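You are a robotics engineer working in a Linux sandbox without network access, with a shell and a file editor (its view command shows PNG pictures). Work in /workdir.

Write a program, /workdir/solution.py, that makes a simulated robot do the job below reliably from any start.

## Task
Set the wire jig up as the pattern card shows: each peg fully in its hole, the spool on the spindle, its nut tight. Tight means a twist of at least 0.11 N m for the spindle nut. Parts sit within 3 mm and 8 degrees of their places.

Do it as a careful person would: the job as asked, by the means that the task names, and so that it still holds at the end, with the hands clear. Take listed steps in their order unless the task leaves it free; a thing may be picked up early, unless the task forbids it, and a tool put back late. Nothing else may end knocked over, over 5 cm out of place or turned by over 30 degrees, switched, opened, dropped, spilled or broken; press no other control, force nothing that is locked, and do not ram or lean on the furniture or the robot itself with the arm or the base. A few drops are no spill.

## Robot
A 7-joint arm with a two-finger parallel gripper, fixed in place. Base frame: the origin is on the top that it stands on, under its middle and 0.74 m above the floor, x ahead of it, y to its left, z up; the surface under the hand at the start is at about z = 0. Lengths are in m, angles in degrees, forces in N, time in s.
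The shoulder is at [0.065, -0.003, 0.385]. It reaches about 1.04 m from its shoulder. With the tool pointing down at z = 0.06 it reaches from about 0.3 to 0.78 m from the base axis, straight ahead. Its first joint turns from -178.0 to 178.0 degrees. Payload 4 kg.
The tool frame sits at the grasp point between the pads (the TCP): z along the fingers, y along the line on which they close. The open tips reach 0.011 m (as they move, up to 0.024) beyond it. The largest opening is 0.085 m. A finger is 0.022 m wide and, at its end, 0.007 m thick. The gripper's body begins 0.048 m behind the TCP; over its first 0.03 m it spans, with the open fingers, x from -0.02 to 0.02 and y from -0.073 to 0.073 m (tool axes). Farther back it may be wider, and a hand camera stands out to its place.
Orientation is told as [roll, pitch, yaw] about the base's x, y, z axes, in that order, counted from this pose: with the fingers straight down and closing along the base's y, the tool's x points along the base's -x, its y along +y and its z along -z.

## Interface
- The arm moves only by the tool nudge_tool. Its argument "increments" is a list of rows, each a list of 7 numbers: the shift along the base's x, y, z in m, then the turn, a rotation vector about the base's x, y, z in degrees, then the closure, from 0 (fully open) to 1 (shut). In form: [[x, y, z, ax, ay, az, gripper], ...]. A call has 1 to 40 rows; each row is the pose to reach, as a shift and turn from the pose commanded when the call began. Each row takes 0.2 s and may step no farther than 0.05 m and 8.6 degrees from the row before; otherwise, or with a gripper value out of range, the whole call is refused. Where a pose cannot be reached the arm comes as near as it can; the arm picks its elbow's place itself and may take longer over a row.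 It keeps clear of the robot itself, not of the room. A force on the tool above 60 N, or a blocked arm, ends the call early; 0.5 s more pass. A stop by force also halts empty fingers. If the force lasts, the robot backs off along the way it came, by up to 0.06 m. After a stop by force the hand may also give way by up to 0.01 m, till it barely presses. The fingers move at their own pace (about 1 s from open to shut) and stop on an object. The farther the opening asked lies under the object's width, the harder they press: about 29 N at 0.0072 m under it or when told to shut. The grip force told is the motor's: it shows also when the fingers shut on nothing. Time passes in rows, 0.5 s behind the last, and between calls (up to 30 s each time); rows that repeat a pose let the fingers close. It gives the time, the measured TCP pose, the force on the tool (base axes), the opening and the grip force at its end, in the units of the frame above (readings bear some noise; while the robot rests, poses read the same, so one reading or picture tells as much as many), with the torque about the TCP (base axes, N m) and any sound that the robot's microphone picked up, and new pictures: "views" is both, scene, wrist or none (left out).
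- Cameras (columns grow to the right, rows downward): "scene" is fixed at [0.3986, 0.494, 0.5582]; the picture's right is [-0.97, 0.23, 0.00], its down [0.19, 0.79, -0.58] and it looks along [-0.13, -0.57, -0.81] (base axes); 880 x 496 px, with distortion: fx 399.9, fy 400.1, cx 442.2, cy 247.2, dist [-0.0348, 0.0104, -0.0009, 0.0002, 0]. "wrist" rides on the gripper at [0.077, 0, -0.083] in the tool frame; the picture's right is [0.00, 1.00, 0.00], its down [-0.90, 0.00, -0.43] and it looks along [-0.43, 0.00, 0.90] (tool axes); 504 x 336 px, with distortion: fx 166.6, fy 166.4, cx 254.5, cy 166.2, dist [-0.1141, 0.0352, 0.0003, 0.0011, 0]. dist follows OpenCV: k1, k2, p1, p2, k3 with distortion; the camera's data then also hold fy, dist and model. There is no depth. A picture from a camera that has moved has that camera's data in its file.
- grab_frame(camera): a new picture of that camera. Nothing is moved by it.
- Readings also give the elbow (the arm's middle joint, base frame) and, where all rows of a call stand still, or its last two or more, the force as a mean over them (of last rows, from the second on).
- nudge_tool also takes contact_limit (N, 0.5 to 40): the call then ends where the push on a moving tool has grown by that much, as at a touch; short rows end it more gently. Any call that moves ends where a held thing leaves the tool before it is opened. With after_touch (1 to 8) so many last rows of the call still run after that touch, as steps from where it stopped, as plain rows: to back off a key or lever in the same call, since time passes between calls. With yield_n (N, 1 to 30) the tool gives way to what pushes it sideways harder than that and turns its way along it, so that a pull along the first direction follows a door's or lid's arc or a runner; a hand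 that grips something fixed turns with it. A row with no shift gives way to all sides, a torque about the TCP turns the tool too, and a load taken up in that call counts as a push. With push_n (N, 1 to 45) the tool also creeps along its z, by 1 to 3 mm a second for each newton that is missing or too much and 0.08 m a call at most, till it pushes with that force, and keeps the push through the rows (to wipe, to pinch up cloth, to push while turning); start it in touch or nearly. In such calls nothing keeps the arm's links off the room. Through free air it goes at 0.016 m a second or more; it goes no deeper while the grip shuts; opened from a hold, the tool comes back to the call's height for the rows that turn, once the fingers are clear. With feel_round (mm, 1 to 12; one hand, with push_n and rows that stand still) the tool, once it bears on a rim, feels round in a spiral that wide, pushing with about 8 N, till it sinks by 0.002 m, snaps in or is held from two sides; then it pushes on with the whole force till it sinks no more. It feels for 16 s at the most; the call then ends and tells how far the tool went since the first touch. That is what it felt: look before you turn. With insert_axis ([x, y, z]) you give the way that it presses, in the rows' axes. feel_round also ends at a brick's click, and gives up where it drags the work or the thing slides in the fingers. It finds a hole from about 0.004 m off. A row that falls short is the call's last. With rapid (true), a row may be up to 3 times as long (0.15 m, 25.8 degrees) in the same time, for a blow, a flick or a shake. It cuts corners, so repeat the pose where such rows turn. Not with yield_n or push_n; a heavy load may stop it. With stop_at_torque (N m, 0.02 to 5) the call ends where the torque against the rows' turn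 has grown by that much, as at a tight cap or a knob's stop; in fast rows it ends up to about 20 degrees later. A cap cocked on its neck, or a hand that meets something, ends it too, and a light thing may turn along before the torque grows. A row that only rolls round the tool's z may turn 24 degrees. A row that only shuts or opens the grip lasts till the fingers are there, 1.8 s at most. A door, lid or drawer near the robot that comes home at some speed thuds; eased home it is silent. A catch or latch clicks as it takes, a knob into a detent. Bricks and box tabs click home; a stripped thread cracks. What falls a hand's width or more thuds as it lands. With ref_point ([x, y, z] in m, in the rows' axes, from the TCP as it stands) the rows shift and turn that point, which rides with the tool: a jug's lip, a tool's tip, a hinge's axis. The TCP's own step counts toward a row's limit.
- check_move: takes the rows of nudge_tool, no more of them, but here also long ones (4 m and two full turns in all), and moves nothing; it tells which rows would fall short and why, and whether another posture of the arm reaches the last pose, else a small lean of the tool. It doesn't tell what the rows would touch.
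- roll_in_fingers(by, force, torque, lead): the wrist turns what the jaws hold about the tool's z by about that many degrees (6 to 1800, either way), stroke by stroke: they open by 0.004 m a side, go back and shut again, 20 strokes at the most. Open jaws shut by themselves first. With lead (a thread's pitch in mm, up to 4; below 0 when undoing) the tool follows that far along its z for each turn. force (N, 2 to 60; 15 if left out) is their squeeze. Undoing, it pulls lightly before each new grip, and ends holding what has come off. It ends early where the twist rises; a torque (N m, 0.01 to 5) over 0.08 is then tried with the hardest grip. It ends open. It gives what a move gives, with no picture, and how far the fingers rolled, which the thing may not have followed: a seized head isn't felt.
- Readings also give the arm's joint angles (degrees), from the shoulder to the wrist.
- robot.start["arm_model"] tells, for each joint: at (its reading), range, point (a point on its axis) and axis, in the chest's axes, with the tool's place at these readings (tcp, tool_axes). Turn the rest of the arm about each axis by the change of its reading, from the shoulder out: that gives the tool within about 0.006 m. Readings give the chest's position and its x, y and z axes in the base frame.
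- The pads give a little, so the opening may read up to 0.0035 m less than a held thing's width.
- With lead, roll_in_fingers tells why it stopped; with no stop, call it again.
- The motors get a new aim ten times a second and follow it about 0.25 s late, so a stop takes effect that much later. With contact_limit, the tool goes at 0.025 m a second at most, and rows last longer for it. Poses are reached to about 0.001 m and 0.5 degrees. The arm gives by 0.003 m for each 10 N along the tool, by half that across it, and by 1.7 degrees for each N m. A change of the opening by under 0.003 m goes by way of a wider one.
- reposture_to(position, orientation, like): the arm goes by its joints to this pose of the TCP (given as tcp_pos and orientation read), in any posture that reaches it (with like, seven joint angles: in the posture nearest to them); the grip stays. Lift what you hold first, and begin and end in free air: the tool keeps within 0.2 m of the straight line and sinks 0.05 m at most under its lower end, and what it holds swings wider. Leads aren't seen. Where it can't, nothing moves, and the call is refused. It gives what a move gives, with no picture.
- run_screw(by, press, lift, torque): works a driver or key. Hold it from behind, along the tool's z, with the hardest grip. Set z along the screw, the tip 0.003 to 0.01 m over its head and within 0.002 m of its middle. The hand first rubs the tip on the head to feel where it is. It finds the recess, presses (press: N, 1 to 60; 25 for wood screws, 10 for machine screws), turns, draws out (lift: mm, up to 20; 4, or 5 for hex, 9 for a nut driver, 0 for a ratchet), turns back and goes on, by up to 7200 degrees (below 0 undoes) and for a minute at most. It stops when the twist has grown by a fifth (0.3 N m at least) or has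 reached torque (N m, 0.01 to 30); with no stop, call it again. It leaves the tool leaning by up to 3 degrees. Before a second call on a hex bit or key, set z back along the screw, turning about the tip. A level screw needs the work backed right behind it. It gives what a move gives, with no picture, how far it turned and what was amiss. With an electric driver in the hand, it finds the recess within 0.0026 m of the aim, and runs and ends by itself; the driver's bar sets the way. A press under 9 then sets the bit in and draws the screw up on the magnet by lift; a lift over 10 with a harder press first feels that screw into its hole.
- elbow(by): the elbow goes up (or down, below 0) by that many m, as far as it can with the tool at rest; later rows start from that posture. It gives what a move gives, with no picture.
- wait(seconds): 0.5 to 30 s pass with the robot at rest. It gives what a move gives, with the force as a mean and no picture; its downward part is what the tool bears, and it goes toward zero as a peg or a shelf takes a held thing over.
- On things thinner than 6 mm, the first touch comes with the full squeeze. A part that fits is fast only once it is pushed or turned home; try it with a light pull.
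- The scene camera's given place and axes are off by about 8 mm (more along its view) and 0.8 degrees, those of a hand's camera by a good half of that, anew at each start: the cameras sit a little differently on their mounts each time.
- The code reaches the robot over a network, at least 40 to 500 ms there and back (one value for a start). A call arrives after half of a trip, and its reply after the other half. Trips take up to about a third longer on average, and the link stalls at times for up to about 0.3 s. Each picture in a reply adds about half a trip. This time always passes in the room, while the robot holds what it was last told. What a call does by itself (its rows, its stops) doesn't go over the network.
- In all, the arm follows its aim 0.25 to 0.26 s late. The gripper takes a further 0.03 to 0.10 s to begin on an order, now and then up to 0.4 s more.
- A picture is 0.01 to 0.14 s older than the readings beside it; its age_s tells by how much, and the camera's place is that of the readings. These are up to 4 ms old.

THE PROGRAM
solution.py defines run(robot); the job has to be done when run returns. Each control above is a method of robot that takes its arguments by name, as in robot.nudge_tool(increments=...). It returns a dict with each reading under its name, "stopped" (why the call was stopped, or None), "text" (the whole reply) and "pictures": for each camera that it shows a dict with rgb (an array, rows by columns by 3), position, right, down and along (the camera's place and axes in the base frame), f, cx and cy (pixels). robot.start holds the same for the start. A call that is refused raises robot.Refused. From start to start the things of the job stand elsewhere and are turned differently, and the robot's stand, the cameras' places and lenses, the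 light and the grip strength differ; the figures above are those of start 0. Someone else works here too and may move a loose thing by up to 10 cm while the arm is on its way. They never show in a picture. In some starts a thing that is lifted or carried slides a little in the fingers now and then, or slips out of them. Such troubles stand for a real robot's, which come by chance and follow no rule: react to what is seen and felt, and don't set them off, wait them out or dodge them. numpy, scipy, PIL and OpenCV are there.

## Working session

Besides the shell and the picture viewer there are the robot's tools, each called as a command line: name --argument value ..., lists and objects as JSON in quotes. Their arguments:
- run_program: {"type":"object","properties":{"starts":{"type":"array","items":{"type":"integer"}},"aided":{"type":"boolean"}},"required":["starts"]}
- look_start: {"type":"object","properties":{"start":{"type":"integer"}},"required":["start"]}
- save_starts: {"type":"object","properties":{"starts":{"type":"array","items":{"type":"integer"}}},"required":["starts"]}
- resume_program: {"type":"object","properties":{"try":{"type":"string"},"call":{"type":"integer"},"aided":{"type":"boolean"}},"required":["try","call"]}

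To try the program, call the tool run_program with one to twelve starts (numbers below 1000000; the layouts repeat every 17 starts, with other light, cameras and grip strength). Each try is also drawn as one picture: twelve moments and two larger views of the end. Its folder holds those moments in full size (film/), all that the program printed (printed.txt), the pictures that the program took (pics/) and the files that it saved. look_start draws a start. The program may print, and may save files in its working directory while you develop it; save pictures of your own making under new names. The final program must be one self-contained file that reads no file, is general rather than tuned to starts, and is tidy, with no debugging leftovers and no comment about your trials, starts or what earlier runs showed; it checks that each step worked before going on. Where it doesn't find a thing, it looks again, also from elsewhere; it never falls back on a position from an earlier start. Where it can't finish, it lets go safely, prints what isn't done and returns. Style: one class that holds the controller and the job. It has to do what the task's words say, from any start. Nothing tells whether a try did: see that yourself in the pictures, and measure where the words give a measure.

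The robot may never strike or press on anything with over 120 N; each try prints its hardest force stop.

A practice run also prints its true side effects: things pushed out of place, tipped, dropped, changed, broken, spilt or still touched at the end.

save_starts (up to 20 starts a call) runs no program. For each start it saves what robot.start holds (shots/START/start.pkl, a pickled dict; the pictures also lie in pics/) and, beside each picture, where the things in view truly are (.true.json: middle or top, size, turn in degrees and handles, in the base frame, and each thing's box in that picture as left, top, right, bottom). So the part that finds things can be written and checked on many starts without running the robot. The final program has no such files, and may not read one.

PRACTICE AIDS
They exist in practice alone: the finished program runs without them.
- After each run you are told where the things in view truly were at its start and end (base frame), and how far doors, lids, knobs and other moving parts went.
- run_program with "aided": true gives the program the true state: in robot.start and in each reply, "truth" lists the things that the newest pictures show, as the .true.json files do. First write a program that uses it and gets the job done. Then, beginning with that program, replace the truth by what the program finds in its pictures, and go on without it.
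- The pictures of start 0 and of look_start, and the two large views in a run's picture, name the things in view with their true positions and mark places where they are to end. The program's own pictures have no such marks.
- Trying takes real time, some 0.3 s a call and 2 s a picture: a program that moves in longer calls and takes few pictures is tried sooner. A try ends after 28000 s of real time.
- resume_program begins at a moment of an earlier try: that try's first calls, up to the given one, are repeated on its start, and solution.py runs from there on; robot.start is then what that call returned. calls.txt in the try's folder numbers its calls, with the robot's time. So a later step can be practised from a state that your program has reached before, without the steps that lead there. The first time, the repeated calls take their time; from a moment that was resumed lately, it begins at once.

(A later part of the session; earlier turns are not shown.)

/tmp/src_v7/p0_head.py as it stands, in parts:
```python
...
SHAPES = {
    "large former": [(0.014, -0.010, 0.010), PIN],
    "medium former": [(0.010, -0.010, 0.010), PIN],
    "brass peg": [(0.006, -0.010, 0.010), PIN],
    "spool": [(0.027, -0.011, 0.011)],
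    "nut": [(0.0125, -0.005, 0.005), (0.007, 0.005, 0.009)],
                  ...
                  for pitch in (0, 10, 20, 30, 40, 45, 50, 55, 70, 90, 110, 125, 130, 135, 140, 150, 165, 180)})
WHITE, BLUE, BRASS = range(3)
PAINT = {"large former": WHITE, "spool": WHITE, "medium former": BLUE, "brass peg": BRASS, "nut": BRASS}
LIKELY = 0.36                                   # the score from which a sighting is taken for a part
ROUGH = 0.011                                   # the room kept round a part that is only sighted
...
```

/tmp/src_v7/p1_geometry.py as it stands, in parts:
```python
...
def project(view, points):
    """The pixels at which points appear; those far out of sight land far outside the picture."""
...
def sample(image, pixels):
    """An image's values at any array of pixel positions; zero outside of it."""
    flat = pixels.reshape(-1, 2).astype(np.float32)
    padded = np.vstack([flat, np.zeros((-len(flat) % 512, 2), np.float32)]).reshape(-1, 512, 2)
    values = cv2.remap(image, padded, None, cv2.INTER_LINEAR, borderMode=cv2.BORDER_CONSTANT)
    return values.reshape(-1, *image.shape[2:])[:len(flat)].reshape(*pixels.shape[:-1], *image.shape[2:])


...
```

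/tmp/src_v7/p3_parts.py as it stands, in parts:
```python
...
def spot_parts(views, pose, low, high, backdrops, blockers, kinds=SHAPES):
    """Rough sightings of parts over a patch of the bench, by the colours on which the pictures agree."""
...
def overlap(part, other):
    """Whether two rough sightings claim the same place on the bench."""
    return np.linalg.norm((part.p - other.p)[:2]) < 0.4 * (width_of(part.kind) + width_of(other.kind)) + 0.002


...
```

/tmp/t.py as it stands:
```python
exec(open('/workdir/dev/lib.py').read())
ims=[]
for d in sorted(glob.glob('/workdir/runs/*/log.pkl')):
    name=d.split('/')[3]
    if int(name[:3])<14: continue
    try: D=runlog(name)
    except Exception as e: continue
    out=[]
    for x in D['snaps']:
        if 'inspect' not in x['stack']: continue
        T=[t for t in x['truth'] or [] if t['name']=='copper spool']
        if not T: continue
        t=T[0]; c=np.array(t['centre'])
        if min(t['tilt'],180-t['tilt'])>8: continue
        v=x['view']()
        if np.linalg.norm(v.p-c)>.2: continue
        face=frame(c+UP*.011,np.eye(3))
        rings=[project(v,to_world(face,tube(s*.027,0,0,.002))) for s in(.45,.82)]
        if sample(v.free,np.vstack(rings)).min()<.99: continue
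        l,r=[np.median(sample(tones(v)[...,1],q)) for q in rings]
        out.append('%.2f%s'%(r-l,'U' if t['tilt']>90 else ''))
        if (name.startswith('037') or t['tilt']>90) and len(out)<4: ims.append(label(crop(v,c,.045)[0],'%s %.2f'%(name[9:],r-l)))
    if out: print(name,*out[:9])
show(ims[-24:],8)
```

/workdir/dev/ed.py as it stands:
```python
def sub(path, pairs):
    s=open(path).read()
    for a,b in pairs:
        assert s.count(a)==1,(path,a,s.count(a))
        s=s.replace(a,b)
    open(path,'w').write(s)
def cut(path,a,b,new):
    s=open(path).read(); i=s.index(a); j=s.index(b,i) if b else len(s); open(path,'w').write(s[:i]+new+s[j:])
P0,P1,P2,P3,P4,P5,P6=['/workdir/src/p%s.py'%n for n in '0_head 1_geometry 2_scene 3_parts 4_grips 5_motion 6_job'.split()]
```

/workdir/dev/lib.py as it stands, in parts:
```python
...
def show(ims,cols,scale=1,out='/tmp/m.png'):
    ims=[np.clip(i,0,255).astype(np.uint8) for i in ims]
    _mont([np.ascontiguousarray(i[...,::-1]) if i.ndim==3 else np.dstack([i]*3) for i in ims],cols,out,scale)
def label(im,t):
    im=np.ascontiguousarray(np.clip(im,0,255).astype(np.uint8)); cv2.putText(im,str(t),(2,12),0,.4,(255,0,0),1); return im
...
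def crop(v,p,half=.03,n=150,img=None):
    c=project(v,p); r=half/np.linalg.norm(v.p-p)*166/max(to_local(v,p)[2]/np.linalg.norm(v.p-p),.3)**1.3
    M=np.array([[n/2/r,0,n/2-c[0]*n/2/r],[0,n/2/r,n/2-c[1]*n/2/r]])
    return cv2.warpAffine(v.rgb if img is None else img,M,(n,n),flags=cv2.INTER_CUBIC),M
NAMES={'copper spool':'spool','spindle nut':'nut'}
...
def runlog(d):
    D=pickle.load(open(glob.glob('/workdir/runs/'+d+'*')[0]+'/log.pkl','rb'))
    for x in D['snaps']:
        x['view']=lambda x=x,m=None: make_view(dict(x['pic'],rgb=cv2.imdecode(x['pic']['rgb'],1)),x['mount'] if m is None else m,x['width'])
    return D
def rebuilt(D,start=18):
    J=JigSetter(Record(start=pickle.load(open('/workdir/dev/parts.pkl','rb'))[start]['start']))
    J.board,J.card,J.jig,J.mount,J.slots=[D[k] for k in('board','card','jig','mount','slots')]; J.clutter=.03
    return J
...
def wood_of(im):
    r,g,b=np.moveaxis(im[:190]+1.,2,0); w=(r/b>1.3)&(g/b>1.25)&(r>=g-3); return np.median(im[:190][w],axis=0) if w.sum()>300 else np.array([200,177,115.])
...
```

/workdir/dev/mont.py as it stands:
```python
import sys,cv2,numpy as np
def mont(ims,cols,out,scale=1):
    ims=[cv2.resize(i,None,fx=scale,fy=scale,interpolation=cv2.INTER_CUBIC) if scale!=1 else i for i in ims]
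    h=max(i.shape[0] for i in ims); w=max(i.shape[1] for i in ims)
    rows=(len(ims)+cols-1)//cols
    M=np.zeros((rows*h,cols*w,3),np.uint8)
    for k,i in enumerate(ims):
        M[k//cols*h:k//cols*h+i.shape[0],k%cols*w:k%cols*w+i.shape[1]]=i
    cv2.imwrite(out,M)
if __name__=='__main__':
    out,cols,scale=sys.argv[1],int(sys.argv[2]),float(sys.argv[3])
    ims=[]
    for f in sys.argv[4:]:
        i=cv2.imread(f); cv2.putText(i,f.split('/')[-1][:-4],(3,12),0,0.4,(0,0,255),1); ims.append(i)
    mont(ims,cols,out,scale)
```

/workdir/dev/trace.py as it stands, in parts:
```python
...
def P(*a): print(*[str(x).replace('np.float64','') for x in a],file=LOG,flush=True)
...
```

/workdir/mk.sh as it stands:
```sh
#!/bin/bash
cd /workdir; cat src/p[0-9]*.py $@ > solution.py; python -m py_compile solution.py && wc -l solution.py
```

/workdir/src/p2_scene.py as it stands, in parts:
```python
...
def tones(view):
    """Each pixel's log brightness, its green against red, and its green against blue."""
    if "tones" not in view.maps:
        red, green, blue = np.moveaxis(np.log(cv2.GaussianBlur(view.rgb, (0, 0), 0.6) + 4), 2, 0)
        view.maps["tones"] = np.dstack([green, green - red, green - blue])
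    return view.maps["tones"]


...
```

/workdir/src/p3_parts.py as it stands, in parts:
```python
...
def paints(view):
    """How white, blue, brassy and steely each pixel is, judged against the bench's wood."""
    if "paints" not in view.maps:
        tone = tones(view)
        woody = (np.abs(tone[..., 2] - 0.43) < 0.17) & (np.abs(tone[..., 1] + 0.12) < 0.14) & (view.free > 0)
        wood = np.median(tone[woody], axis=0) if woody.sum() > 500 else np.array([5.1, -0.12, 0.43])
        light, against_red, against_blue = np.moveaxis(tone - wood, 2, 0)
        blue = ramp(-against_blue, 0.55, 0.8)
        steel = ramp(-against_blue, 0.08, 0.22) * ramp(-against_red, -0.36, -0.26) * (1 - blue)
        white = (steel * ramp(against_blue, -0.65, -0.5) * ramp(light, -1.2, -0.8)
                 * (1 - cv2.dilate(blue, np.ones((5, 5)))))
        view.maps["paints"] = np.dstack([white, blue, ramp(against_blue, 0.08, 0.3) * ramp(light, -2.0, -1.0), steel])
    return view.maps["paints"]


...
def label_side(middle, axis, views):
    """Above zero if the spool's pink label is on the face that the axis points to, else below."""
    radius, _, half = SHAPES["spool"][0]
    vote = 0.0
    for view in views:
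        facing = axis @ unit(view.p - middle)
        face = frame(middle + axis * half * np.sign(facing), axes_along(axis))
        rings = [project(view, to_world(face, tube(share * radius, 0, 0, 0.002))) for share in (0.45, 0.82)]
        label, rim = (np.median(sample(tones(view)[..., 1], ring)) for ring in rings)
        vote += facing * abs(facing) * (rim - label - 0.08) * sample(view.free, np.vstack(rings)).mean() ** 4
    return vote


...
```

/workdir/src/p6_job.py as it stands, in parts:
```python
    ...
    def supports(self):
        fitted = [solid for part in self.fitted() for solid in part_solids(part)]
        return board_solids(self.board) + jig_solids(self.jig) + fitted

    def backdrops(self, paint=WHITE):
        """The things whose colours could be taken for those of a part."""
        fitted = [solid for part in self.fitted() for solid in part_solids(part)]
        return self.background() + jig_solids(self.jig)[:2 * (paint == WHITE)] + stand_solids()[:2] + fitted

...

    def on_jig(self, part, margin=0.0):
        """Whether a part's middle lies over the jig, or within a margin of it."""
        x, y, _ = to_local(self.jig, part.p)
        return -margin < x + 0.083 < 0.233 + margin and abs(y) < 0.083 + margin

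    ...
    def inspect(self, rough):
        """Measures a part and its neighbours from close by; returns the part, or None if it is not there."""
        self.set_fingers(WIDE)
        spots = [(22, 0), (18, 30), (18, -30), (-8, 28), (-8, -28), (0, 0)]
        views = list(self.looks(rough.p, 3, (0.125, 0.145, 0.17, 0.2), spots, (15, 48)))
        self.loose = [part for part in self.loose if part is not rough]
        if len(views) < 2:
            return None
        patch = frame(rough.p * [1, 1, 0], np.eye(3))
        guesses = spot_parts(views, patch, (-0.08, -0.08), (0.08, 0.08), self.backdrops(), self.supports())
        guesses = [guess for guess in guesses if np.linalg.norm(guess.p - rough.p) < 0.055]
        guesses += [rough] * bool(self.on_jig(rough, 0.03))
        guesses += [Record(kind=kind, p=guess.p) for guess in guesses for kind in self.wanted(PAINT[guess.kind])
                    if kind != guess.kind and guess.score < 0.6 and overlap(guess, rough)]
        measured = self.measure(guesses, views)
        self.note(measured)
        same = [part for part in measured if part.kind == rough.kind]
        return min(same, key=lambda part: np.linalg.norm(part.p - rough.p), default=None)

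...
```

View /tmp/m.png

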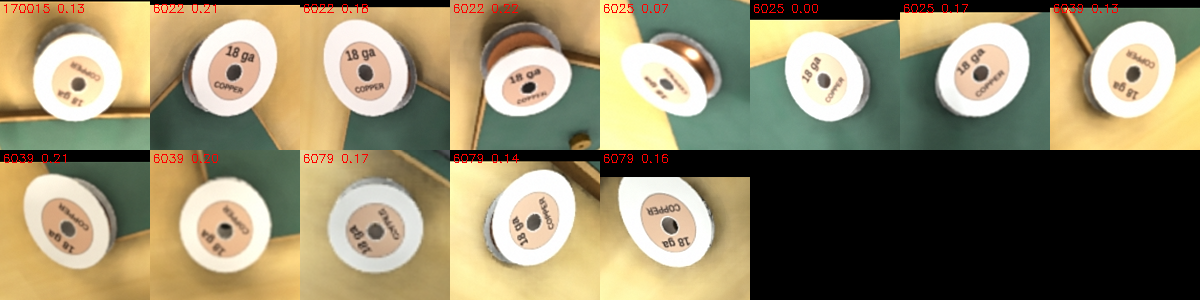

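```bash
cd /workdir; sed -i 's/l,r=\[np.median(sample(tones(v)\[...,1\],q)) for q in rings\]/r,l=[np.median(sample(tones(v),q)@[0,-1,1]) for q in rings]/' /tmp/t.py; python /tmp/t.py | tail -12; cat > /tmp/e.py <<'EOF'
exec(open('/workdir/dev/ed.py').read())
sub(P3,[('''        label, rim = (np.median(sample(tones(view)[..., 1], ring)) for ring in rings)
        vote += facing * abs(facing) * (rim - label - 0.08)''','''        label, rim = (np.median(sample(tones(view), ring) @ [0, -1, 1]) for ring in rings)
        vote += facing * abs(facing) * (label - rim - 0.1)''')])
EOF
python /tmp/e.py; cat dev/faults.py
```

```text
025_start192 0.33 0.31 0.32 0.71
027_start221 0.36 0.35
027_start227 0.35 0.36 0.33
027_start228 0.34 0.30 0.34 0.34 0.35
027_start229 0.44 0.42 0.41 0.42 0.36 0.42
030_start238 0.36 0.38 0.39 0.33
030_start250 0.34 0.32 0.31
037_start170015 0.37
037_start6022 0.35 0.32 0.36 0.34
037_start6025 0.23 0.13 0.32 0.30
037_start6039 0.38 0.38 0.36
037_start6079 0.32 0.29 0.31 0.34 0.31


def inject(J,robot,P):
    global fit_mount, read_card
    fm,rc=fit_mount,read_card; n={'fm':0,'rc':0,'lu':0}
    def fit_mount(*a):
        n['fm']+=1; t=time.process_time(); r=fm(*a); P('   fit_mount',len(a[0]),r and mm(r[1][:3]),'%.1fs'%(time.process_time()-t)); return r if n['fm']>4 else None
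    def read_card(*a):
        n['rc']+=1; r=rc(*a); P('   read_card',r and len(r)); return r if n['rc']>7 else None
    lu=J.line_up; rnd=np.random.default_rng(int(J.reading['tcp_pos'][0]*1e4)%1000)
    def line_up(slot):
        n['lu']+=1
        if n['lu'] in(2,5,8,10,11):
            a=rnd.uniform(0,6.3); r=rnd.choice([.02,.05,.09])
            J.jig=frame(J.jig.p+[r*np.cos(a),r*np.sin(a),0],turn(rnd.uniform(-20,20)*(r>.03)*UP)@J.jig.R); P('   FAULT jig off by',r)
        return lu(slot)
    J.line_up=line_up
```

```bash
cd /workdir; cat > dev/bright.py <<'EOF'


def inject(J,robot,P):
    global make_view
    im=np.asarray(robot.start['pictures']['wrist']['rgb'],float)
    r,g,b=np.moveaxis(im[:190]+1.,2,0); w=(r/b>1.3)&(g/b>1.25)&(r>=g-3)
    gain=[None]; mv=make_view
    def make_view(picture,*a):
        im=np.asarray(picture['rgb'],float)
        if im.shape[0]==336:
            if gain[0] is None:
                r,g,b=np.moveaxis(im[:190]+1.,2,0); w=(r/b>1.3)&(g/b>1.25)&(r>=g-3)
                gain[0]=160/np.median(im[:190][w],axis=0)[2]; P('GAIN',gain[0])
            picture=dict(picture,rgb=np.clip(im*gain[0],0,255).round())
        return mv(picture,*a)
EOF
cat > /tmp/t.py <<'EOF'
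exec(open('/workdir/dev/lib.py').read())
for s in(170015,6025,6022,6039,6079):
    D=runlog('037_start%d'%s); print(s,[int(wood_of(x['view']().rgb)[2]) for x in D['snaps'][:20]])
EOF
python /tmp/t.py; ./mk.sh dev/trace.py dev/bright.py; python -c "print([(s,s%17) for s in (263,257,266,268,258,261,264,255)])"
```

```text
170015 [164, 158, 163, 148, 137, 147, 160, 161, 159, 142, 154, 163, 170, 160, 155, 175, 150, 154, 116, 153]
6025 [169, 161, 162, 124, 170, 122, 103, 151, 157, 159, 172, 162, 154, 162, 158, 161, 167, 170, 170, 164]
6022 [138, 137, 130, 108, 135, 112, 102, 131, 122, 133, 138, 127, 128, 126, 134, 126, 139, 135, 134, 141]
6039 [133, 136, 121, 117, 135, 105, 129, 98, 120, 102, 137, 122, 129, 122, 130, 113, 116, 110, 117, 118]
6079 [131, 139, 136, 130, 122, 129, 133, 116, 131, 114, 118, 125, 141, 136, 125, 129, 118, 106, 123, 124]
2014 solution.py
[(263, 8), (257, 2), (266, 11), (268, 13), (258, 3), (261, 6), (264, 9), (255, 0)]
```

run_program --starts '[263,257,266,268,258,261,264]' --aided true

```text
start 263: the program ran to its end; ended at 1148 s after 609 calls; force stops 0; side effects: none; picture: runs/038_start263/film.png
truly, at the start (base frame, m): wire jig middle [0.347, -0.017, 0.033], turned -163.0 degrees; large former middle [0.514, 0.014, 0.016], turned -75.0 degrees; large former middle [0.783, -0.206, 0.016], turned -58.0 degrees; medium former middle [0.42, -0.188, 0.028], turned -138.0 degrees; medium former middle [0.689, -0.229, 0.028], turned 109.0 degrees; brass peg middle [0.749, -0.255, 0.016], turned 89.0 degrees; brass peg middle [0.618, -0.25, 0.006], turned 63.0 degrees; brass peg middle [0.69, -0.161, 0.021], turned 148.0 degrees; brass peg middle [0.57, -0.15, 0.03], turned -52.0 degrees; brass peg middle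 [0.511, -0.246, 0.016], turned -64.0 degrees; copper spool middle [0.314, -0.2, 0.023], turned 75.0 degrees; spindle nut middle [0.195, -0.253, 0.012], turned -4.0 degrees; jig pattern card middle [0.417, -0.373, 0.133], turned -178.0 degrees; jig parts board middle [0.44, -0.136, 0.013], turned -180.0 degrees
truly, at the end (base frame, m): wire jig middle [0.347, -0.016, 0.033], turned -163.0 degrees; large former middle [0.347, -0.036, 0.038], turned -87.0 degrees; large former middle [0.424, -0.013, 0.036], turned -60.0 degrees; medium former middle [0.329, 0.021, 0.033], turned -121.0 degrees; medium former middle [0.406, 0.044, 0.031], turned 141.0 degrees; brass peg middle [0.386, -0.024, 0.037], turned 16.0 degrees; brass peg middle [0.378, -0.068, 0.041], turned -57.0 degrees; brass peg middle [0.373, 0.014, 0.034], turned 97.0 degrees; brass peg middle [0.362, 0.052, 0.03], turned -21.0 degrees; brass peg middle [0.416, -0.057, 0.04], turned -47.0 degrees; copper spool middle [0.276, -0.058, 0.035], turned 92.0 degrees; spindle nut middle [0.276, -0.057, 0.054], turned -140.0 degrees; jig parts board middle [0.44, -0.136, 0.013], turned -180.0 degrees; jig pattern card middle [0.417, -0.373, 0.133], turned -178.0 degrees
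The jig is set up as the card shows.

start 257: the program ran to its end; ended at 1197 s after 638 calls; force stops 0; side effects: none; picture: runs/038_start257/film.png
truly, at the start (base frame, m): wire jig middle [0.402, 0.102, 0.035], turned 53.0 degrees; large former middle [0.597, 0.303, 0.026], turned 93.0 degrees; large former middle [0.621, 0.4, 0.016], turned 38.0 degrees; medium former middle [0.484, 0.351, 0.016], turned 44.0 degrees; medium former middle [0.697, 0.274, 0.013], turned 75.0 degrees; brass peg middle [0.663, 0.298, 0.028], turned 135.0 degrees; brass peg middle [0.55, 0.041, 0.006], turned 54.0 degrees; brass peg middle [0.433, -0.057, 0.016], turned 166.0 degrees; brass peg middle [0.723, 0.219, 0.016], turned 30.0 degrees; brass peg middle [0.569, 0.406, 0.016], turned -154.0 degrees; copper spool middle [0.333, -0.09, 0.023], turned -162.0 degrees; spindle nut middle [0.225, -0.021, 0.019], turned -150.0 degrees; jig parts board middle [0.443, 0.109, 0.013], turned -135.0 degrees; jig pattern card middle [0.667, -0.046, 0.133], turned -135.0 degrees
truly, at the end (base frame, m): wire jig middle [0.401, 0.102, 0.035], turned 53.0 degrees; large former middle [0.389, 0.119, 0.039], turned 81.0 degrees; large former middle [0.341, 0.055, 0.039], turned 16.0 degrees; medium former middle [0.39, 0.019, 0.039], turned 7.0 degrees; medium former middle [0.437, 0.084, 0.039], turned -94.0 degrees; brass peg middle [0.321, 0.095, 0.039], turned 128.0 degrees; brass peg middle [0.43, 0.04, 0.039], turned 34.0 degrees; brass peg middle [0.397, 0.064, 0.039], turned -170.0 degrees; brass peg middle [0.365, 0.087, 0.039], turned -5.0 degrees; brass peg middle [0.345, 0.127, 0.039], turned -170.0 degrees; copper spool middle [0.433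, 0.179, 0.033], turned 146.0 degrees; spindle nut middle [0.434, 0.18, 0.053], turned -110.0 degrees; jig parts board middle [0.443, 0.109, 0.013], turned -135.0 degrees; jig pattern card middle [0.667, -0.046, 0.133], turned -135.0 degrees
Setback: the medium former left the fingers.
Setback: the nut left the fingers.
The jig is set up as the card shows.

start 266: the program ran to its end; ended at 1050 s after 525 calls; force stops 0; side effects: none; picture: runs/038_start266/film.png
truly, at the start (base frame, m): wire jig middle [0.469, 0.206, 0.035], turned -111.0 degrees; large former middle [0.752, 0.316, 0.016], turned 38.0 degrees; large former middle [0.697, 0.253, 0.028], turned 33.0 degrees; medium former middle [0.772, -0.01, 0.01], turned 40.0 degrees; medium former middle [0.839, 0.198, 0.01], turned 89.0 degrees; brass peg middle [0.627, 0.049, 0.016], turned -93.0 degrees; brass peg middle [0.631, 0.139, 0.021], turned -178.0 degrees; brass peg middle [0.635, 0.315, 0.016], turned 35.0 degrees; brass peg middle [0.658, 0.202, 0.03], turned 136.0 degrees; brass peg middle [0.782, 0.044, 0.006], turned 5.0 degrees; copper spool middle [0.267, 0.088, 0.023], turned -97.0 degrees; spindle nut middle [0.238, 0.2, 0.019], turned -59.0 degrees; jig parts board middle [0.49, 0.164, 0.013], turned -180.0 degrees; jig pattern card middle [0.491, -0.075, 0.133], turned -179.0 degrees
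truly, at the end (base frame, m): wire jig middle [0.468, 0.206, 0.035], turned -111.0 degrees; large former middle [0.513, 0.268, 0.039], turned 1.0 degrees; large former middle [0.485, 0.193, 0.039], turned 41.0 degrees; medium former middle [0.457, 0.289, 0.039], turned 10.0 degrees; medium former middle [0.428, 0.215, 0.039], turned -56.0 degrees; brass peg middle [0.461, 0.245, 0.039], turned -69.0 degrees; brass peg middle [0.424, 0.259, 0.039], turned -145.0 degrees; brass peg middle [0.543, 0.235, 0.039], turned 29.0 degrees; brass peg middle [0.529, 0.197, 0.039], turned 125.0 degrees; brass peg middle [0.498, 0.231, 0.039], turned 50.0 degrees; copper spool middle [0.458, 0.123, 0.033], turned -43.0 degrees; spindle nut middle [0.458, 0.123, 0.053], turned -89.0 degrees; jig parts board middle [0.49, 0.164, 0.013], turned 180.0 degrees; jig pattern card middle [0.491, -0.075, 0.133], turned -179.0 degrees
The jig is set up as the card shows.

start 268: the program ran to its end; ended at 1256 s after 598 calls; force stops 0; side effects: none; picture: runs/038_start268/film.png
truly, at the start (base frame, m): wire jig middle [0.419, 0.227, 0.035], turned -135.0 degrees; large former middle [0.617, 0.329, 0.03], turned -109.0 degrees; large former middle [0.534, 0.436, 0.03], turned 166.0 degrees; medium former middle [0.547, 0.388, 0.023], turned 85.0 degrees; medium former middle [0.729, 0.408, 0.016], turned 95.0 degrees; brass peg middle [0.534, 0.513, 0.006], turned 44.0 degrees; brass peg middle [0.352, 0.32, 0.016], turned -37.0 degrees; brass peg middle [0.587, 0.512, 0.028], turned -45.0 degrees; brass peg middle [0.402, 0.378, 0.016], turned 11.0 degrees; brass peg middle [0.703, 0.461, 0.016], turned 3.0 degrees; copper spool middle [0.301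, -0.034, 0.02], turned 140.0 degrees; spindle nut middle [0.266, 0.112, 0.019], turned 55.0 degrees; jig pattern card middle [0.638, 0.05, 0.133], turned -146.0 degrees; jig parts board middle [0.443, 0.25, 0.013], turned -135.0 degrees
truly, at the end (base frame, m): wire jig middle [0.418, 0.226, 0.035], turned -135.0 degrees; large former middle [0.428, 0.207, 0.039], turned 61.0 degrees; large former middle [0.485, 0.264, 0.039], turned 151.0 degrees; medium former middle [0.386, 0.25, 0.039], turned 103.0 degrees; medium former middle [0.443, 0.306, 0.039], turned 95.0 degrees; brass peg middle [0.47, 0.194, 0.039], turned 40.0 degrees; brass peg middle [0.428, 0.264, 0.039], turned -52.0 degrees; brass peg middle [0.4, 0.293, 0.039], turned -45.0 degrees; brass peg middle [0.499, 0.222, 0.039], turned -4.0 degrees; brass peg middle [0.457, 0.236, 0.039], turned 3.0 degrees; copper spool middle [0.374, 0.154, 0.033], turned 153.0 degrees; spindle nut middle [0.375, 0.155, 0.053], turned 55.0 degrees; jig parts board middle [0.443, 0.25, 0.013], turned -135.0 degrees; jig pattern card middle [0.638, 0.05, 0.133], turned -146.0 degrees
Setback: no grip was found on the medium former.
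Setback: no grip was found on the medium former.
Setback: no grip was found on the medium former.
The jig is set up as the card shows.

start 258: the program ran to its end; ended at 1282 s after 592 calls; force stops 0; side effects: none; picture: runs/038_start258/film.png
truly, at the start (base frame, m): wire jig middle [0.444, 0.194, 0.032], turned -79.0 degrees; large former middle [0.663, 0.198, 0.016], turned 51.0 degrees; large former middle [0.679, -0.054, 0.016], turned -79.0 degrees; medium former middle [0.564, 0.014, 0.028], turned -93.0 degrees; medium former middle [0.784, -0.079, 0.016], turned -158.0 degrees; brass peg middle [0.792, -0.045, 0.016], turned 32.0 degrees; brass peg middle [0.828, 0.131, 0.016], turned 27.0 degrees; brass peg middle [0.514, -0.029, 0.028], turned 176.0 degrees; brass peg middle [0.614, 0.153, 0.028], turned 158.0 degrees; brass peg middle [0.653, 0.157, 0.028], turned 85.0 degrees; copper spool middle [0.275, 0.189, 0.011], turned -155.0 degrees; spindle nut middle [0.215, 0.068, 0.019], turned -111.0 degrees
truly, at the end (base frame, m): wire jig middle [0.444, 0.196, 0.032], turned -79.0 degrees; large former middle [0.449, 0.272, 0.03], turned 62.0 degrees; large former middle [0.465, 0.194, 0.036], turned -71.0 degrees; medium former middle [0.39, 0.261, 0.031], turned -62.0 degrees; medium former middle [0.406, 0.183, 0.037], turned -117.0 degrees; brass peg middle [0.417, 0.225, 0.034], turned 74.0 degrees; brass peg middle [0.379, 0.217, 0.034], turned 53.0 degrees; brass peg middle [0.457, 0.233, 0.033], turned -155.0 degrees; brass peg middle [0.492, 0.261, 0.031], turned -176.0 degrees; brass peg middle [0.5, 0.221, 0.034], turned 97.0 degrees; copper spool middle [0.48, 0.12, 0.036], turned -158.0 degrees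; spindle nut middle [0.479, 0.121, 0.056], turned -115.0 degrees; jig parts board middle [0.49, 0.064, 0.013], turned -180.0 degrees
Setback: no grip was found on the brass peg.
Setback: no grip was found on the brass peg.
Setback: no grip was found on the brass peg.
Setback: no grip was found on the brass peg.
Setback: no grip was found on the brass peg.
Setback: no grip was found on the brass peg.
Setback: no grip was found on the brass peg.
The jig is set up as the card shows.

start 261: the program ran to its end; ended at 945 s after 434 calls; force stops 0; side effects: none; picture: runs/038_start261/film.png
truly, at the start (base frame, m): wire jig middle [0.296, 0.252, 0.031], turned 146.0 degrees; large former middle [0.61, 0.403, 0.016], turned 27.0 degrees; large former middle [0.527, 0.443, 0.016], turned -96.0 degrees; medium former middle [0.411, 0.132, 0.028], turned -53.0 degrees; medium former middle [0.486, 0.126, 0.028], turned -177.0 degrees; brass peg middle [0.378, 0.107, 0.028], turned -115.0 degrees; brass peg middle [0.488, 0.389, 0.016], turned -16.0 degrees; brass peg middle [0.659, 0.229, 0.016], turned 100.0 degrees; brass peg middle [0.631, 0.261, 0.028], turned -122.0 degrees; brass peg middle [0.451, 0.034, 0.016], turned 110.0 degrees; copper spool middle [0.203, 0.064, 0.023], turned 155.0 degrees; spindle nut middle [0.218, -0.012, 0.019], turned 179.0 degrees; jig pattern card middle [0.593, -0.063, 0.133], turned -125.0 degrees
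truly, at the end (base frame, m): wire jig middle [0.295, 0.252, 0.031], turned 146.0 degrees; large former middle [0.278, 0.239, 0.035], turned 39.0 degrees; large former middle [0.344, 0.195, 0.039], turned -97.0 degrees; medium former middle [0.311, 0.289, 0.034], turned -26.0 degrees; medium former middle [0.378, 0.245, 0.039], turned -148.0 degrees; brass peg middle [0.355, 0.284, 0.036], turned -90.0 degrees; brass peg middle [0.306, 0.173, 0.039], turned -20.0 degrees; brass peg middle [0.311, 0.217, 0.037], turned 126.0 degrees; brass peg middle [0.333, 0.251, 0.036], turned -111.0 degrees; brass peg middle [0.272, 0.195, 0.036], turned 151.0 degrees; copper spool middle [0.216, 0.281, 0.025], turned -133.0 degrees; spindle nut middle [0.215, 0.282, 0.044], turned -108.0 degrees; jig parts board middle [0.408, 0.144, 0.013], turned -135.0 degrees
The jig is set up as the card shows.

start 264: the program ran to its end; ended at 973 s after 531 calls; force stops 0; side effects: none; picture: runs/038_start264/film.png
truly, at the start (base frame, m): wire jig middle [0.398, 0.332, 0.033], turned 78.0 degrees; large former middle [0.463, 0.146, 0.028], turned -50.0 degrees; large former middle [0.359, 0.056, 0.016], turned 140.0 degrees; medium former middle [0.714, 0.328, 0.016], turned -55.0 degrees; medium former middle [0.63, 0.342, 0.016], turned -143.0 degrees; brass peg middle [0.515, 0.173, 0.028], turned -37.0 degrees; brass peg middle [0.741, 0.156, 0.016], turned -155.0 degrees; brass peg middle [0.398, 0.107, 0.016], turned -67.0 degrees; brass peg middle [0.611, 0.248, 0.028], turned 153.0 degrees; brass peg middle [0.77, 0.248, 0.016], turned 138.0 degrees; copper spool middle [0.243, 0.326, 0.019], turned -8.0 degrees; spindle nut middle [0.196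, 0.121, 0.019], turned 80.0 degrees; jig parts board middle [0.44, 0.214, 0.013], turned -180.0 degrees
truly, at the end (base frame, m): wire jig middle [0.398, 0.334, 0.033], turned 78.0 degrees; large former middle [0.38, 0.345, 0.036], turned -106.0 degrees; large former middle [0.364, 0.267, 0.042], turned -75.0 degrees; medium former middle [0.422, 0.255, 0.043], turned -52.0 degrees; medium former middle [0.439, 0.333, 0.037], turned -141.0 degrees; brass peg middle [0.45, 0.29, 0.04], turned -19.0 degrees; brass peg middle [0.329, 0.295, 0.04], turned -122.0 degrees; brass peg middle [0.372, 0.306, 0.039], turned -34.0 degrees; brass peg middle [0.337, 0.334, 0.037], turned -174.0 degrees; brass peg middle [0.411, 0.298, 0.039], turned 156.0 degrees; copper spool middle [0.396, 0.418, 0.025], turned -22.0 degrees; spindle nut middle [0.395, 0.419, 0.044], turned 98.0 degrees; jig parts board middle [0.44, 0.214, 0.013], turned -180.0 degrees; jig pattern card middle [0.414, -0.058, 0.133], turned 180.0 degrees
The jig is set up as the card shows.
```

```bash
cd /workdir; ls runs | tail -7; for d in $(ls -d runs/* | tail -7); do echo == $d; grep -E 'GAIN|< (survey|calibrate) |! |SLIDE|END' $d/log.txt | sed 's/  */ /g' | cut -c1-170; done
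```

```text
038_start257
038_start258
038_start261
038_start263
038_start264
038_start266
038_start268
== runs/038_start257
GAIN 0.9937888198757764
 < calibrate None [382. 75.3 33.7] [-0.2 0.3 -1.3][-3.4 1.9 4.3 0.4 0.2 -0. -0.5 -1. -1.5] 17s
 < survey None l0.67 l0.59 m0.80 m0.79 b0.71 b0.69 b0.66 b0.61 b0.44 s0.61 n0.77 16s
 ! bring the medium former left the fingers
 ! line_up the medium former left the fingers
 ! insert the medium former left the fingers
 < survey None l0.77 l0.57 m0.62 m0.55 b0.66 b0.63 b0.48 b0.46 b0.39 s0.67 n0.47 16s
 ! pick the nut left the fingers
 < survey None l0.23 n0.55 22s
END 1196.7 983
== runs/038_start258
GAIN 1.4035087719298245
 < calibrate None [437.5 226.8 28.7] [ 0.2 0.1 -0.9][-5.4 -1.8 -4.5 0.3 0.1 -0.1 -0.3 -1.2 -1.4] 11s
 < survey None l0.81 l0.71 l0.46 l0.41 m0.73 m0.64 b0.69 b0.68 b0.64 b0.62 b0.60 s0.43 n0.73 19s
 < survey None l0.30 l0.27 b0.65 b0.63 s0.32 s0.24 s0.24 n0.77 21s
END 1282.1 1119
== runs/038_start261
GAIN 1.5238095238095237
 < calibrate None [323.5 232.6 32.2] [-0.4 -0.9 -0.8][-1.7 3.9 3.3 0.2 -0.4 0. -0.7 -0.9 -1.5] 16s
 < survey None l0.80 l0.64 l0.28 l0.23 m0.76 m0.71 b0.72 b0.61 b0.55 b0.54 b0.44 s0.71 n0.69 22s
END 945.2 745
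== runs/038_start263
GAIN 1.6666666666666667
 < calibrate None [379.5 -6.8 30.9] [ 0.5 0.3 -1.2][-1.1 1.3 -3.9 0.2 -0.4 -0.2 -0.4 -0.6 -1.2] 16s
 < survey None l0.76 l0.50 l0.26 m0.84 m0.75 b0.73 b0.64 b0.56 b0.51 s0.56 s0.25 n0.58 n0.51 18s
END 1147.6 955
== runs/038_start264
GAIN 1.3333333333333333
 < calibrate None [391.2 299.4 34.7] [ 0.1 0.1 -0.9][ 3.9 -1.9 -10.8 0.1 0.1 -0.6 0. -0.4 -1. ] 12s
 < survey None l0.71 l0.49 l0.30 l0.28 m0.78 m0.78 b0.71 b0.67 b0.66 b0.63 b0.58 s0.59 n0.31 22s
END 972.7 812
== runs/038_start266
GAIN 1.509433962264151
 < calibrate None [480.2 237.5 34. ] [-0.8 0.2 -1. ][ 2.6 -4.3 5.9 0.3 -0.4 0.2 -0.6 -1.1 -1.6] 18s
 < survey None l0.60 l0.57 l0.38 l0.30 m0.79 m0.71 b0.65 b0.57 b0.54 b0.48 s0.37 s0.26 n0.79 n0.40 19s
END 1050.2 867
== runs/038_start268
GAIN 1.6161616161616161
 < calibrate None [442.7 250.2 33.5] [-0. -0.5 -1.5][-0.4 -0.9 1. -0. -0.2 -0.1 -0.2 -1.1 -1.5] 12s
 < survey None l0.55 l0.50 l0.37 l0.36 m0.84 m0.73 b0.65 b0.63 b0.60 b0.53 s0.62 s0.22 n0.54 n0.41 18s
 < survey None l0.85 l0.42 l0.40 s0.71 n0.51 20s
END 1256.2 1065
```

```bash
cd /workdir; grep -v -E '^ *> (touch|bring|locate_jig|press_home|unwind|swing)|elbow \{|snap [0-9]+$|< (bring|locate_jig|unwind|press_home|insert True|touch|line_up|swing)|> inspect|line_up' runs/038_start258/log.txt | sed -e 's/q \[[^]]*\]//' -e 's/  */ /g' | cut -c1-130 | grep -v -E 'nudge_tool|seen_at' | sed -n 8,130p
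```

```text
 > calibrate @19/15
 < calibrate None [437.5 226.8 28.7] [ 0.2 0.1 -0.9][-5.4 -1.8 -4.5 0.3 0.1 -0.1 -0.3 -1.2 -1.4] 11s
 < find_fixtures None ['bD3', 'bD5', 'lB3', 'lF3', 'mB6', 'mF6', 'bD7', 'bC1', 'bE1', 'sle', 'nle'] 27s
 > survey @34/27
 < survey None l0.81 l0.71 l0.46 l0.41 m0.73 m0.64 b0.69 b0.68 b0.64 b0.62 b0.60 s0.43 n0.73 19s
 < inspect large former[663.4 198.2 21. ] 0.87 err [ 0.4 0.2 -0.5] tilt 0/0 12s
 > plan_pick large former[663.4 198.2 21. ] 0.36 large former in B3 @73/57
 < plan_pick large former[-2. 0. 15.5] 0.00 2s
 > pick large former[663.4 198.2 21. ] 0.36 large former[-2. 0. 15.5] 0.00 @73/60
 < pick None held [-1.1 0. 15.2] pitch 0 w 0.0276 7s
 > insert large former in B3 @88/66
 snap 23 in hand err [-0.2 0.8 -0.2] tilt 4/4
 > is_seated large former in B3 @109/83
 < is_seated True 4s
 < inspect brass peg[653.5 157.3 33. ] 0.82 err [ 0.5 0.3 -0.5] tilt 0/0 10s
 > plan_pick brass peg[653.5 157.3 33. ] 0.36 brass peg in D3 @126/97
 > plan_pick brass peg[653.5 157.3 33. ] 0.36 brass peg in D5 @126/99
 > plan_pick brass peg[653.5 157.3 33. ] 0.36 brass peg in D7 @126/100
 > plan_pick brass peg[653.5 157.3 33. ] 0.36 brass peg in C1 @126/102
 > plan_pick brass peg[653.5 157.3 33. ] 0.36 brass peg in E1 @126/104
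 > plan_pick brass peg[653.5 157.3 33. ] 0.36 tilt90 @126/106
 > plan_pick brass peg[653.5 157.3 33. ] 0.36 tilt180 @126/106
 > recover @126/106
 < inspect brass peg[614.7 153.7 33. ] 0.82 err [ 0.7 0.7 -0.5] tilt 0/0 10s
 > plan_pick brass peg[614.7 153.7 33. ] 0.36 brass peg in D3 @149/120
 > plan_pick brass peg[614.7 153.7 33. ] 0.36 brass peg in D5 @149/123
 > plan_pick brass peg[614.7 153.7 33. ] 0.36 brass peg in D7 @149/125
 > plan_pick brass peg[614.7 153.7 33. ] 0.36 brass peg in C1 @149/126
 > plan_pick brass peg[614.7 153.7 33. ] 0.36 brass peg in E1 @149/128
 > plan_pick brass peg[614.7 153.7 33. ] 0.36 tilt90 @149/129
 > plan_pick brass peg[614.7 153.7 33. ] 0.36 tilt180 @149/130
 > shove brass peg[614.7 153.7 33. ] 0.36 @149/130
 > recover @180/157
 < inspect brass peg[653.6 157.7 33. ] 0.81 err [ 0.6 0.7 -0.5] tilt 0/0 8s
 > plan_pick brass peg[653.6 157.7 33. ] 0.36 brass peg in D3 @192/167
 > plan_pick brass peg[653.6 157.7 33. ] 0.36 brass peg in D5 @192/169
 > plan_pick brass peg[653.6 157.7 33. ] 0.36 brass peg in D7 @192/170
 > plan_pick brass peg[653.6 157.7 33. ] 0.36 brass peg in C1 @192/172
 > plan_pick brass peg[653.6 157.7 33. ] 0.36 brass peg in E1 @192/174
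 > plan_pick brass peg[653.6 157.7 33. ] 0.36 tilt90 @192/176
 > plan_pick brass peg[653.6 157.7 33. ] 0.36 tilt180 @192/176
 > shove brass peg[653.6 157.7 33. ] 0.36 @192/176
 > recover @205/181
 < inspect medium former[564.9 14.5 33. ] 1.00 err [ 0.9 0.5 -0.5] tilt 0/0 7s
 > plan_pick medium former[564.9 14.5 33. ] 0.36 medium former in B6 @216/190
 < plan_pick medium former[ 0. 0. 16.] 0.00 1s
 > pick medium former[564.9 14.5 33. ] 0.36 medium former[ 0. 0. 16.] 0.00 @216/190
 < pick None held [ 0.2 0. 16.7] pitch 0 w 0.0197 5s
 > insert medium former in B6 @228/196
 snap 37 in hand err [ 0.4 -0.6 -2.4] tilt 4/5
 > is_seated medium former in B6 @258/222
 < is_seated True 4s
 < inspect large former[679.9 -54. 10. ] 0.96 err [ 0.9 -0. -0.5] tilt 180/180 6s
 > plan_pick large former[679.9 -54. 10. ] 0.36 large former in F3 @276/232
 > plan_pick large former[679.9 -54. 10. ] 0.36 tilt90 @276/232
 < plan_pick large former[-4. 0. 19.5] 0.00 1s
 > pick large former[679.9 -54. 10. ] 0.36 large former[-4. 0. 19.5] 0.00 @276/232
 < pick None held [-4.2 0. 19.1] pitch 130 w 0.0279 8s
 > set_down @297/240
 < inspect large former[590.7 245.2 14. ] 0.78 err [0.9 0. 0. ] tilt 90/90 8s
 > plan_pick large former[590.7 245.2 14. ] 0.36 large former in F3 @324/257
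 < plan_pick large former[ 2. 0. 18.5] 0.00 1s
 > pick large former[590.7 245.2 14. ] 0.36 large former[ 2. 0. 18.5] 0.00 @324/258
 < pick None held [ 2.6 0. 18.1] pitch 55 w 0.0282 7s
 > insert large former in F3 @339/264
 snap 46 in hand err [ 0.6 -0.3 -0. ] tilt 4/4
 snap 47 in hand err [-0.2 0.4 0.2] tilt 40/40
 > is_seated large former in F3 @378/295
 < is_seated True 5s
 < inspect brass peg[514.6 -28.4 33. ] 0.74 err [ 0.6 0.6 -0.5] tilt 0/0 6s
 > plan_pick brass peg[514.6 -28.4 33. ] 0.36 brass peg in D3 @395/305
 < plan_pick brass peg[ 0. 0. 16.2] 0.00 0s
 > pick brass peg[514.6 -28.4 33. ] 0.36 brass peg[ 0. 0. 16.2] 0.00 @395/305
 < pick None held [ 0.2 0. 16.8] pitch 0 w 0.0121 6s
 > insert brass peg in D3 @406/311
 snap 52 in hand err [-0.5 0.5 -0.4] tilt 4/4
 > is_seated brass peg in D3 @427/329
 < is_seated True 4s
 < inspect medium former[784.1 -78.9 21. ] 0.75 err [ 0.1 0.1 -0.5] tilt 0/0 8s
 > plan_pick medium former[784.1 -78.9 21. ] 0.36 medium former in F6 @445/341
 < plan_pick medium former[ 0. 0. 16.] 0.00 0s
 > pick medium former[784.1 -78.9 21. ] 0.36 medium former[ 0. 0. 16.] 0.00 @445/342
 < pick None held [-0.2 0. 15.7] pitch 0 w 0.0196 7s
 > insert medium former in F6 @457/348
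 snap 57 in hand err [-0.3 0.4 0.1] tilt 4/5
 > is_seated medium former in F6 @470/358
 < is_seated True 6s
 < inspect brass peg[792.8 -44.6 21. ] 0.87 err [ 0.8 0.4 -0.5] tilt 0/0 10s
 > plan_pick brass peg[792.8 -44.6 21. ] 0.36 brass peg in D5 @490/374
 < plan_pick brass peg[ 0. 0. 17.2] 0.00 0s
 > pick brass peg[792.8 -44.6 21. ] 0.36 brass peg[ 0. 0. 17.2] 0.00 @490/374
 < pick None held [-1.4 0. 17.4] pitch 10 w 0.0117 7s
 > insert brass peg in D5 @503/381
 snap 62 in hand err [-0.1 -0.2 -0.3] tilt 4/4
 > is_seated brass peg in D5 @519/397
 < is_seated True 5s
 < inspect brass peg[828.6 131.3 21. ] 1.06 err [ 0.6 0.3 -0.5] tilt 0/0 8s
 > plan_pick brass peg[828.6 131.3 21. ] 0.36 brass peg in D7 @538/410
 < plan_pick brass peg[ 0. 0. 17.2] 0.00 0s
 > pick brass peg[828.6 131.3 21. ] 0.36 brass peg[ 0. 0. 17.2] 0.00 @538/410
 < pick None held [-0.6 0. 18. ] pitch -10 w 0.0121 7s
 > insert brass peg in D7 @553/417
 snap 67 in hand err [ 0. 0.6 -0.1] tilt 4/4
 > is_seated brass peg in D7 @566/428
 < is_seated True 4s
 < inspect brass peg[653.7 157.4 33. ] 0.90 err [ 0.7 0.4 -0.5] tilt 0/0 10s
 > plan_pick brass peg[653.7 157.4 33. ] 0.36 brass peg in C1 @582/442
 > plan_pick brass peg[653.7 157.4 33. ] 0.36 brass peg in E1 @582/443
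 > plan_pick brass peg[653.7 157.4 33. ] 0.36 tilt90 @582/445
 > plan_pick brass peg[653.7 157.4 33. ] 0.36 tilt180 @582/445
 > recover @582/445
 < inspect brass peg[614.6 153.6 33. ] 0.89 err [ 0.6 0.6 -0.5] tilt 0/0 9s
 > plan_pick brass peg[614.6 153.6 33. ] 0.36 brass peg in C1 @600/458
 > plan_pick brass peg[614.6 153.6 33. ] 0.36 brass peg in E1 @600/460
 > plan_pick brass peg[614.6 153.6 33. ] 0.36 tilt90 @600/461
 > plan_pick brass peg[614.6 153.6 33. ] 0.36 tilt180 @600/461
 > shove brass peg[614.6 153.6 33. ] 0.36 @600/461
 > recover @632/500
 < inspect brass peg[653.7 157.6 33. ] 0.79 err [ 0.7 0.6 -0.5] tilt 0/0 13s
 > plan_pick brass peg[653.7 157.6 33. ] 0.36 brass peg in C1 @642/515
 > plan_pick brass peg[653.7 157.6 33. ] 0.36 brass peg in E1 @642/517
 > plan_pick brass peg[653.7 157.6 33. ] 0.36 tilt90 @642/518
 > plan_pick brass peg[653.7 157.6 33. ] 0.36 tilt180 @642/519
```

```bash
cd /workdir; cat > /tmp/t.py <<'EOF'
exec(open('/workdir/dev/lib.py').read())
ims=[]
for s in (258,268,266):
    D=runlog('038_start%d'%s); J=rebuilt(D)
    for sl in J.slots: sl.filled=False
    S=[x for x in D['snaps'] if x['stack']==['survey'] and x['clock']<100]; J.jig=S[0]['jig']
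    V=[x['view']() for x in S]
    for v in V: v.rgb=np.clip(v.rgb*{258:1.4035,268:1.616,266:1.509}[s],0,255).round()
    found=spot_parts(V,J.board,(-0.47,-0.30),(0.47,0.24),J.backdrops(),J.supports())
    T=[t for x in S for t in x['truth'] if NAMES.get(t['name'],t['name']) in SHAPES]
    for p in found:
        t=min(T,key=lambda t:np.linalg.norm((p.p-t['centre'])[:2])); d=np.linalg.norm((p.p-t['centre'])[:2])
        if d>.008 or NAMES.get(t['name'],t['name'])!=p.kind:
            print(s,p.kind,p.p,round(p.score,2),t['name'],round(d,3))
            if p.score>.36:
                for v in sorted(V,key=lambda v:np.linalg.norm(v.p-p.p)+10*(sample(v.free,project(v,p.p[None]))[0]<1))[:4]: ims.append(label(crop(v,p.p,.06)[0],'%d %.2f'%(s,p.score)))
show(ims,8)
EOF
python /tmp/t.py
```

```text
258 large former [0.634 0.156 0.034] 0.46 brass peg 0.019
258 large former [0.678 0.158 0.038] 0.41 brass peg 0.025
258 large former [0.76  0.09  0.018] 0.34 brass peg 0.079
258 large former [0.758 0.038 0.018] 0.34 brass peg 0.09
258 large former [0.76  0.146 0.018] 0.33 brass peg 0.07
258 large former [0.358 0.16  0.038] 0.3 copper spool 0.088
258 large former [ 0.71  -0.012  0.018] 0.3 large former 0.052
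258 large former [0.594 0.154 0.03 ] 0.28 brass peg 0.02
258 large former [0.552 0.146 0.018] 0.27 brass peg 0.062
258 large former [ 0.758 -0.012  0.018] 0.27 brass peg 0.047
258 large former [ 0.682 -0.006  0.038] 0.26 large former 0.048
258 large former [0.678 0.088 0.018] 0.26 brass peg 0.073
258 large former [0.646 0.09  0.018] 0.25 brass peg 0.067
258 large former [0.682 0.038 0.018] 0.25 large former 0.092
258 large former [0.938 0.238 0.022] 0.24 brass peg 0.153
268 nut [0.529 0.517 0.006] 0.41 brass peg 0.006
268 large former [0.526 0.37  0.018] 0.37 medium former 0.028
268 large former [0.57  0.413 0.022] 0.36 medium former 0.034
268 large former [0.457 0.377 0.022] 0.35 brass peg 0.055
268 large former [0.423 0.62  0.038] 0.32 brass peg 0.154
268 large former [0.608 0.452 0.022] 0.32 brass peg 0.064
268 large former [0.652 0.422 0.018] 0.32 brass peg 0.064
268 large former [0.503 0.423 0.018] 0.31 large former 0.033
268 large former [0.488 0.343 0.03 ] 0.27 medium former 0.075
268 large former [0.517 0.31  0.034] 0.27 medium former 0.083
268 large former [0.605 0.375 0.022] 0.26 large former 0.048
268 large former [0.636 0.669 0.038] 0.26 brass peg 0.165
268 large former [0.687 0.387 0.018] 0.26 medium former 0.047
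268 large former [0.581 0.351 0.018] 0.25 large former 0.042
268 large former [0.276 0.201 0.034] 0.24 spindle nut 0.09
268 spool [0.717 0.6   0.006] 0.22 brass peg 0.14
266 nut [0.78  0.038 0.006] 0.4 brass peg 0.006
266 large former [0.76  0.086 0.018] 0.39 brass peg 0.047
266 large former [0.76  0.138 0.018] 0.31 brass peg 0.097
266 large former [0.38  0.244 0.018] 0.26 spindle nut 0.149
266 large former [0.67  0.084 0.018] 0.26 brass peg 0.055
266 spool [0.23  0.234 0.018] 0.25 spindle nut 0.035
266 large former [0.71  0.084 0.018] 0.24 brass peg 0.082
266 large former [0.958 0.328 0.006] 0.23 medium former 0.176
266 large former [0.626 0.084 0.018] 0.23 brass peg 0.035
266 large former [0.762 0.19  0.018] 0.22 medium former 0.077
266 large former [0.66  0.138 0.018] 0.22 brass peg 0.029
```

View /tmp/m.png

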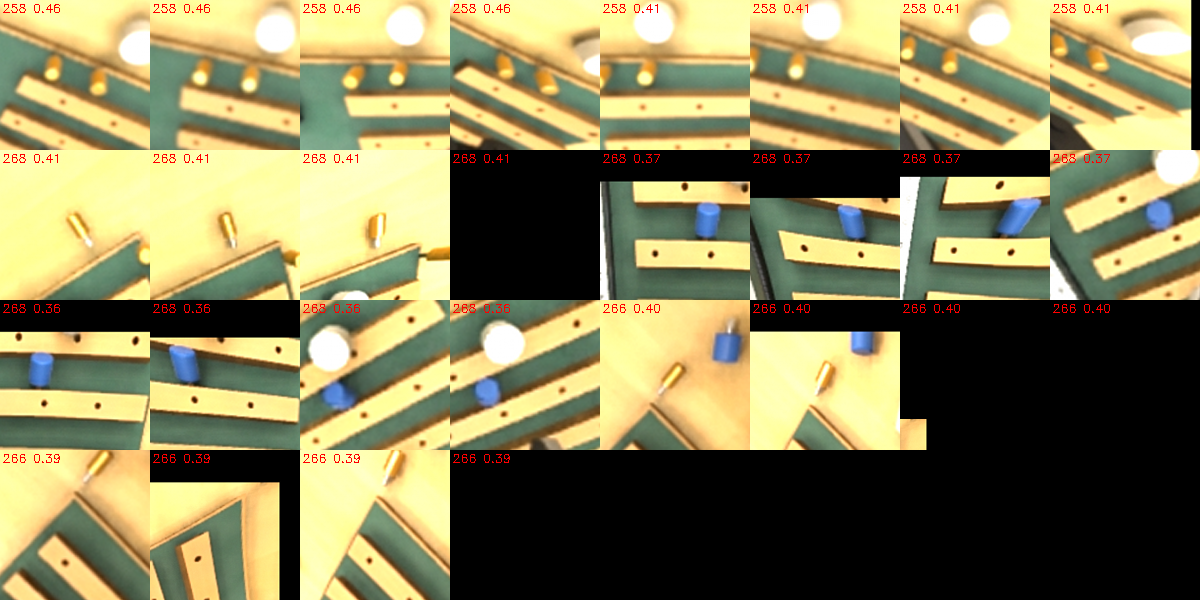

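```bash
cd /workdir; cat > /tmp/e.py <<'EOF'
exec(open('/workdir/dev/ed.py').read())
sub(P0,[('''WHITE, BLUE, BRASS = range(3)
''','''WOOD = np.array([5.1, -0.12, 0.43], np.float32)  # the usual tones of the bench
WHITE, BLUE, BRASS = range(3)
''')])
sub(P3,[('''        woody = (np.abs(tone[..., 2] - 0.43) < 0.17) & (np.abs(tone[..., 1] + 0.12) < 0.14) & (view.free > 0)
        wood = np.median(tone[woody], axis=0) if woody.sum() > 500 else np.array([5.1, -0.12, 0.43])
''','''        woody = np.all(np.abs(tone - WOOD)[..., 1:] < (0.14, 0.17), axis=-1) & (view.free > 0)
        wood = np.median(tone[woody], axis=0) if woody.sum() > 500 else WOOD.copy()
        if wood[0] - wood[1] > np.log(252):     # its red is overexposed
            wood[1] = WOOD[1]
''')])
sub(P6,[('''        guesses = [guess for guess in guesses if np.linalg.norm(guess.p - rough.p) < 0.055]
''','''        guesses = [guess for guess in guesses if np.linalg.norm(guess.p - rough.p) < 0.055]
        if rough.kind in self.stuck:
            self.forget(rough.p, guesses)
'''),
('''    def on_jig(self, part, margin=0.0):''','''    def forget(self, place, seen):
        """Drops the rough sightings round a place that a close look has not borne out."""
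        self.loose = [part for part in self.loose if part.margin != ROUGH or self.on_jig(part, 0.03)
                      or np.linalg.norm(part.p - place) > 0.045 or any(overlap(part, other) for other in seen)]

    def on_jig(self, part, margin=0.0):''')])
EOF
python /tmp/e.py; sed -i 's/^WOOD = .*/WOOD = np.float32([5.1, -0.12, 0.43])           # the usual tones of the bench/' src/p0_head.py; python /tmp/t.py
```

```text
258 large former [0.938 0.238 0.022] 0.24 brass peg 0.153
268 nut [0.529 0.517 0.006] 0.41 brass peg 0.006
268 large former [0.423 0.62  0.038] 0.32 brass peg 0.154
268 large former [0.636 0.669 0.038] 0.26 brass peg 0.165
268 spool [0.717 0.6   0.006] 0.22 brass peg 0.14
266 nut [0.78  0.038 0.006] 0.4 brass peg 0.006
266 large former [0.958 0.328 0.006] 0.23 medium former 0.176
```

```bash
cd /workdir; ./mk.sh; grep -c -i -E "truth|pickle|open\(|inject" solution.py; awk 'length>120' solution.py | wc -l; python -m pyflakes solution.py 2>&1 | head; cp solution.py /tmp/final_v6.py; cp -r src /tmp/src_v8
```

```text
1931 solution.py
0
0
python3.13: No module named pyflakes
```

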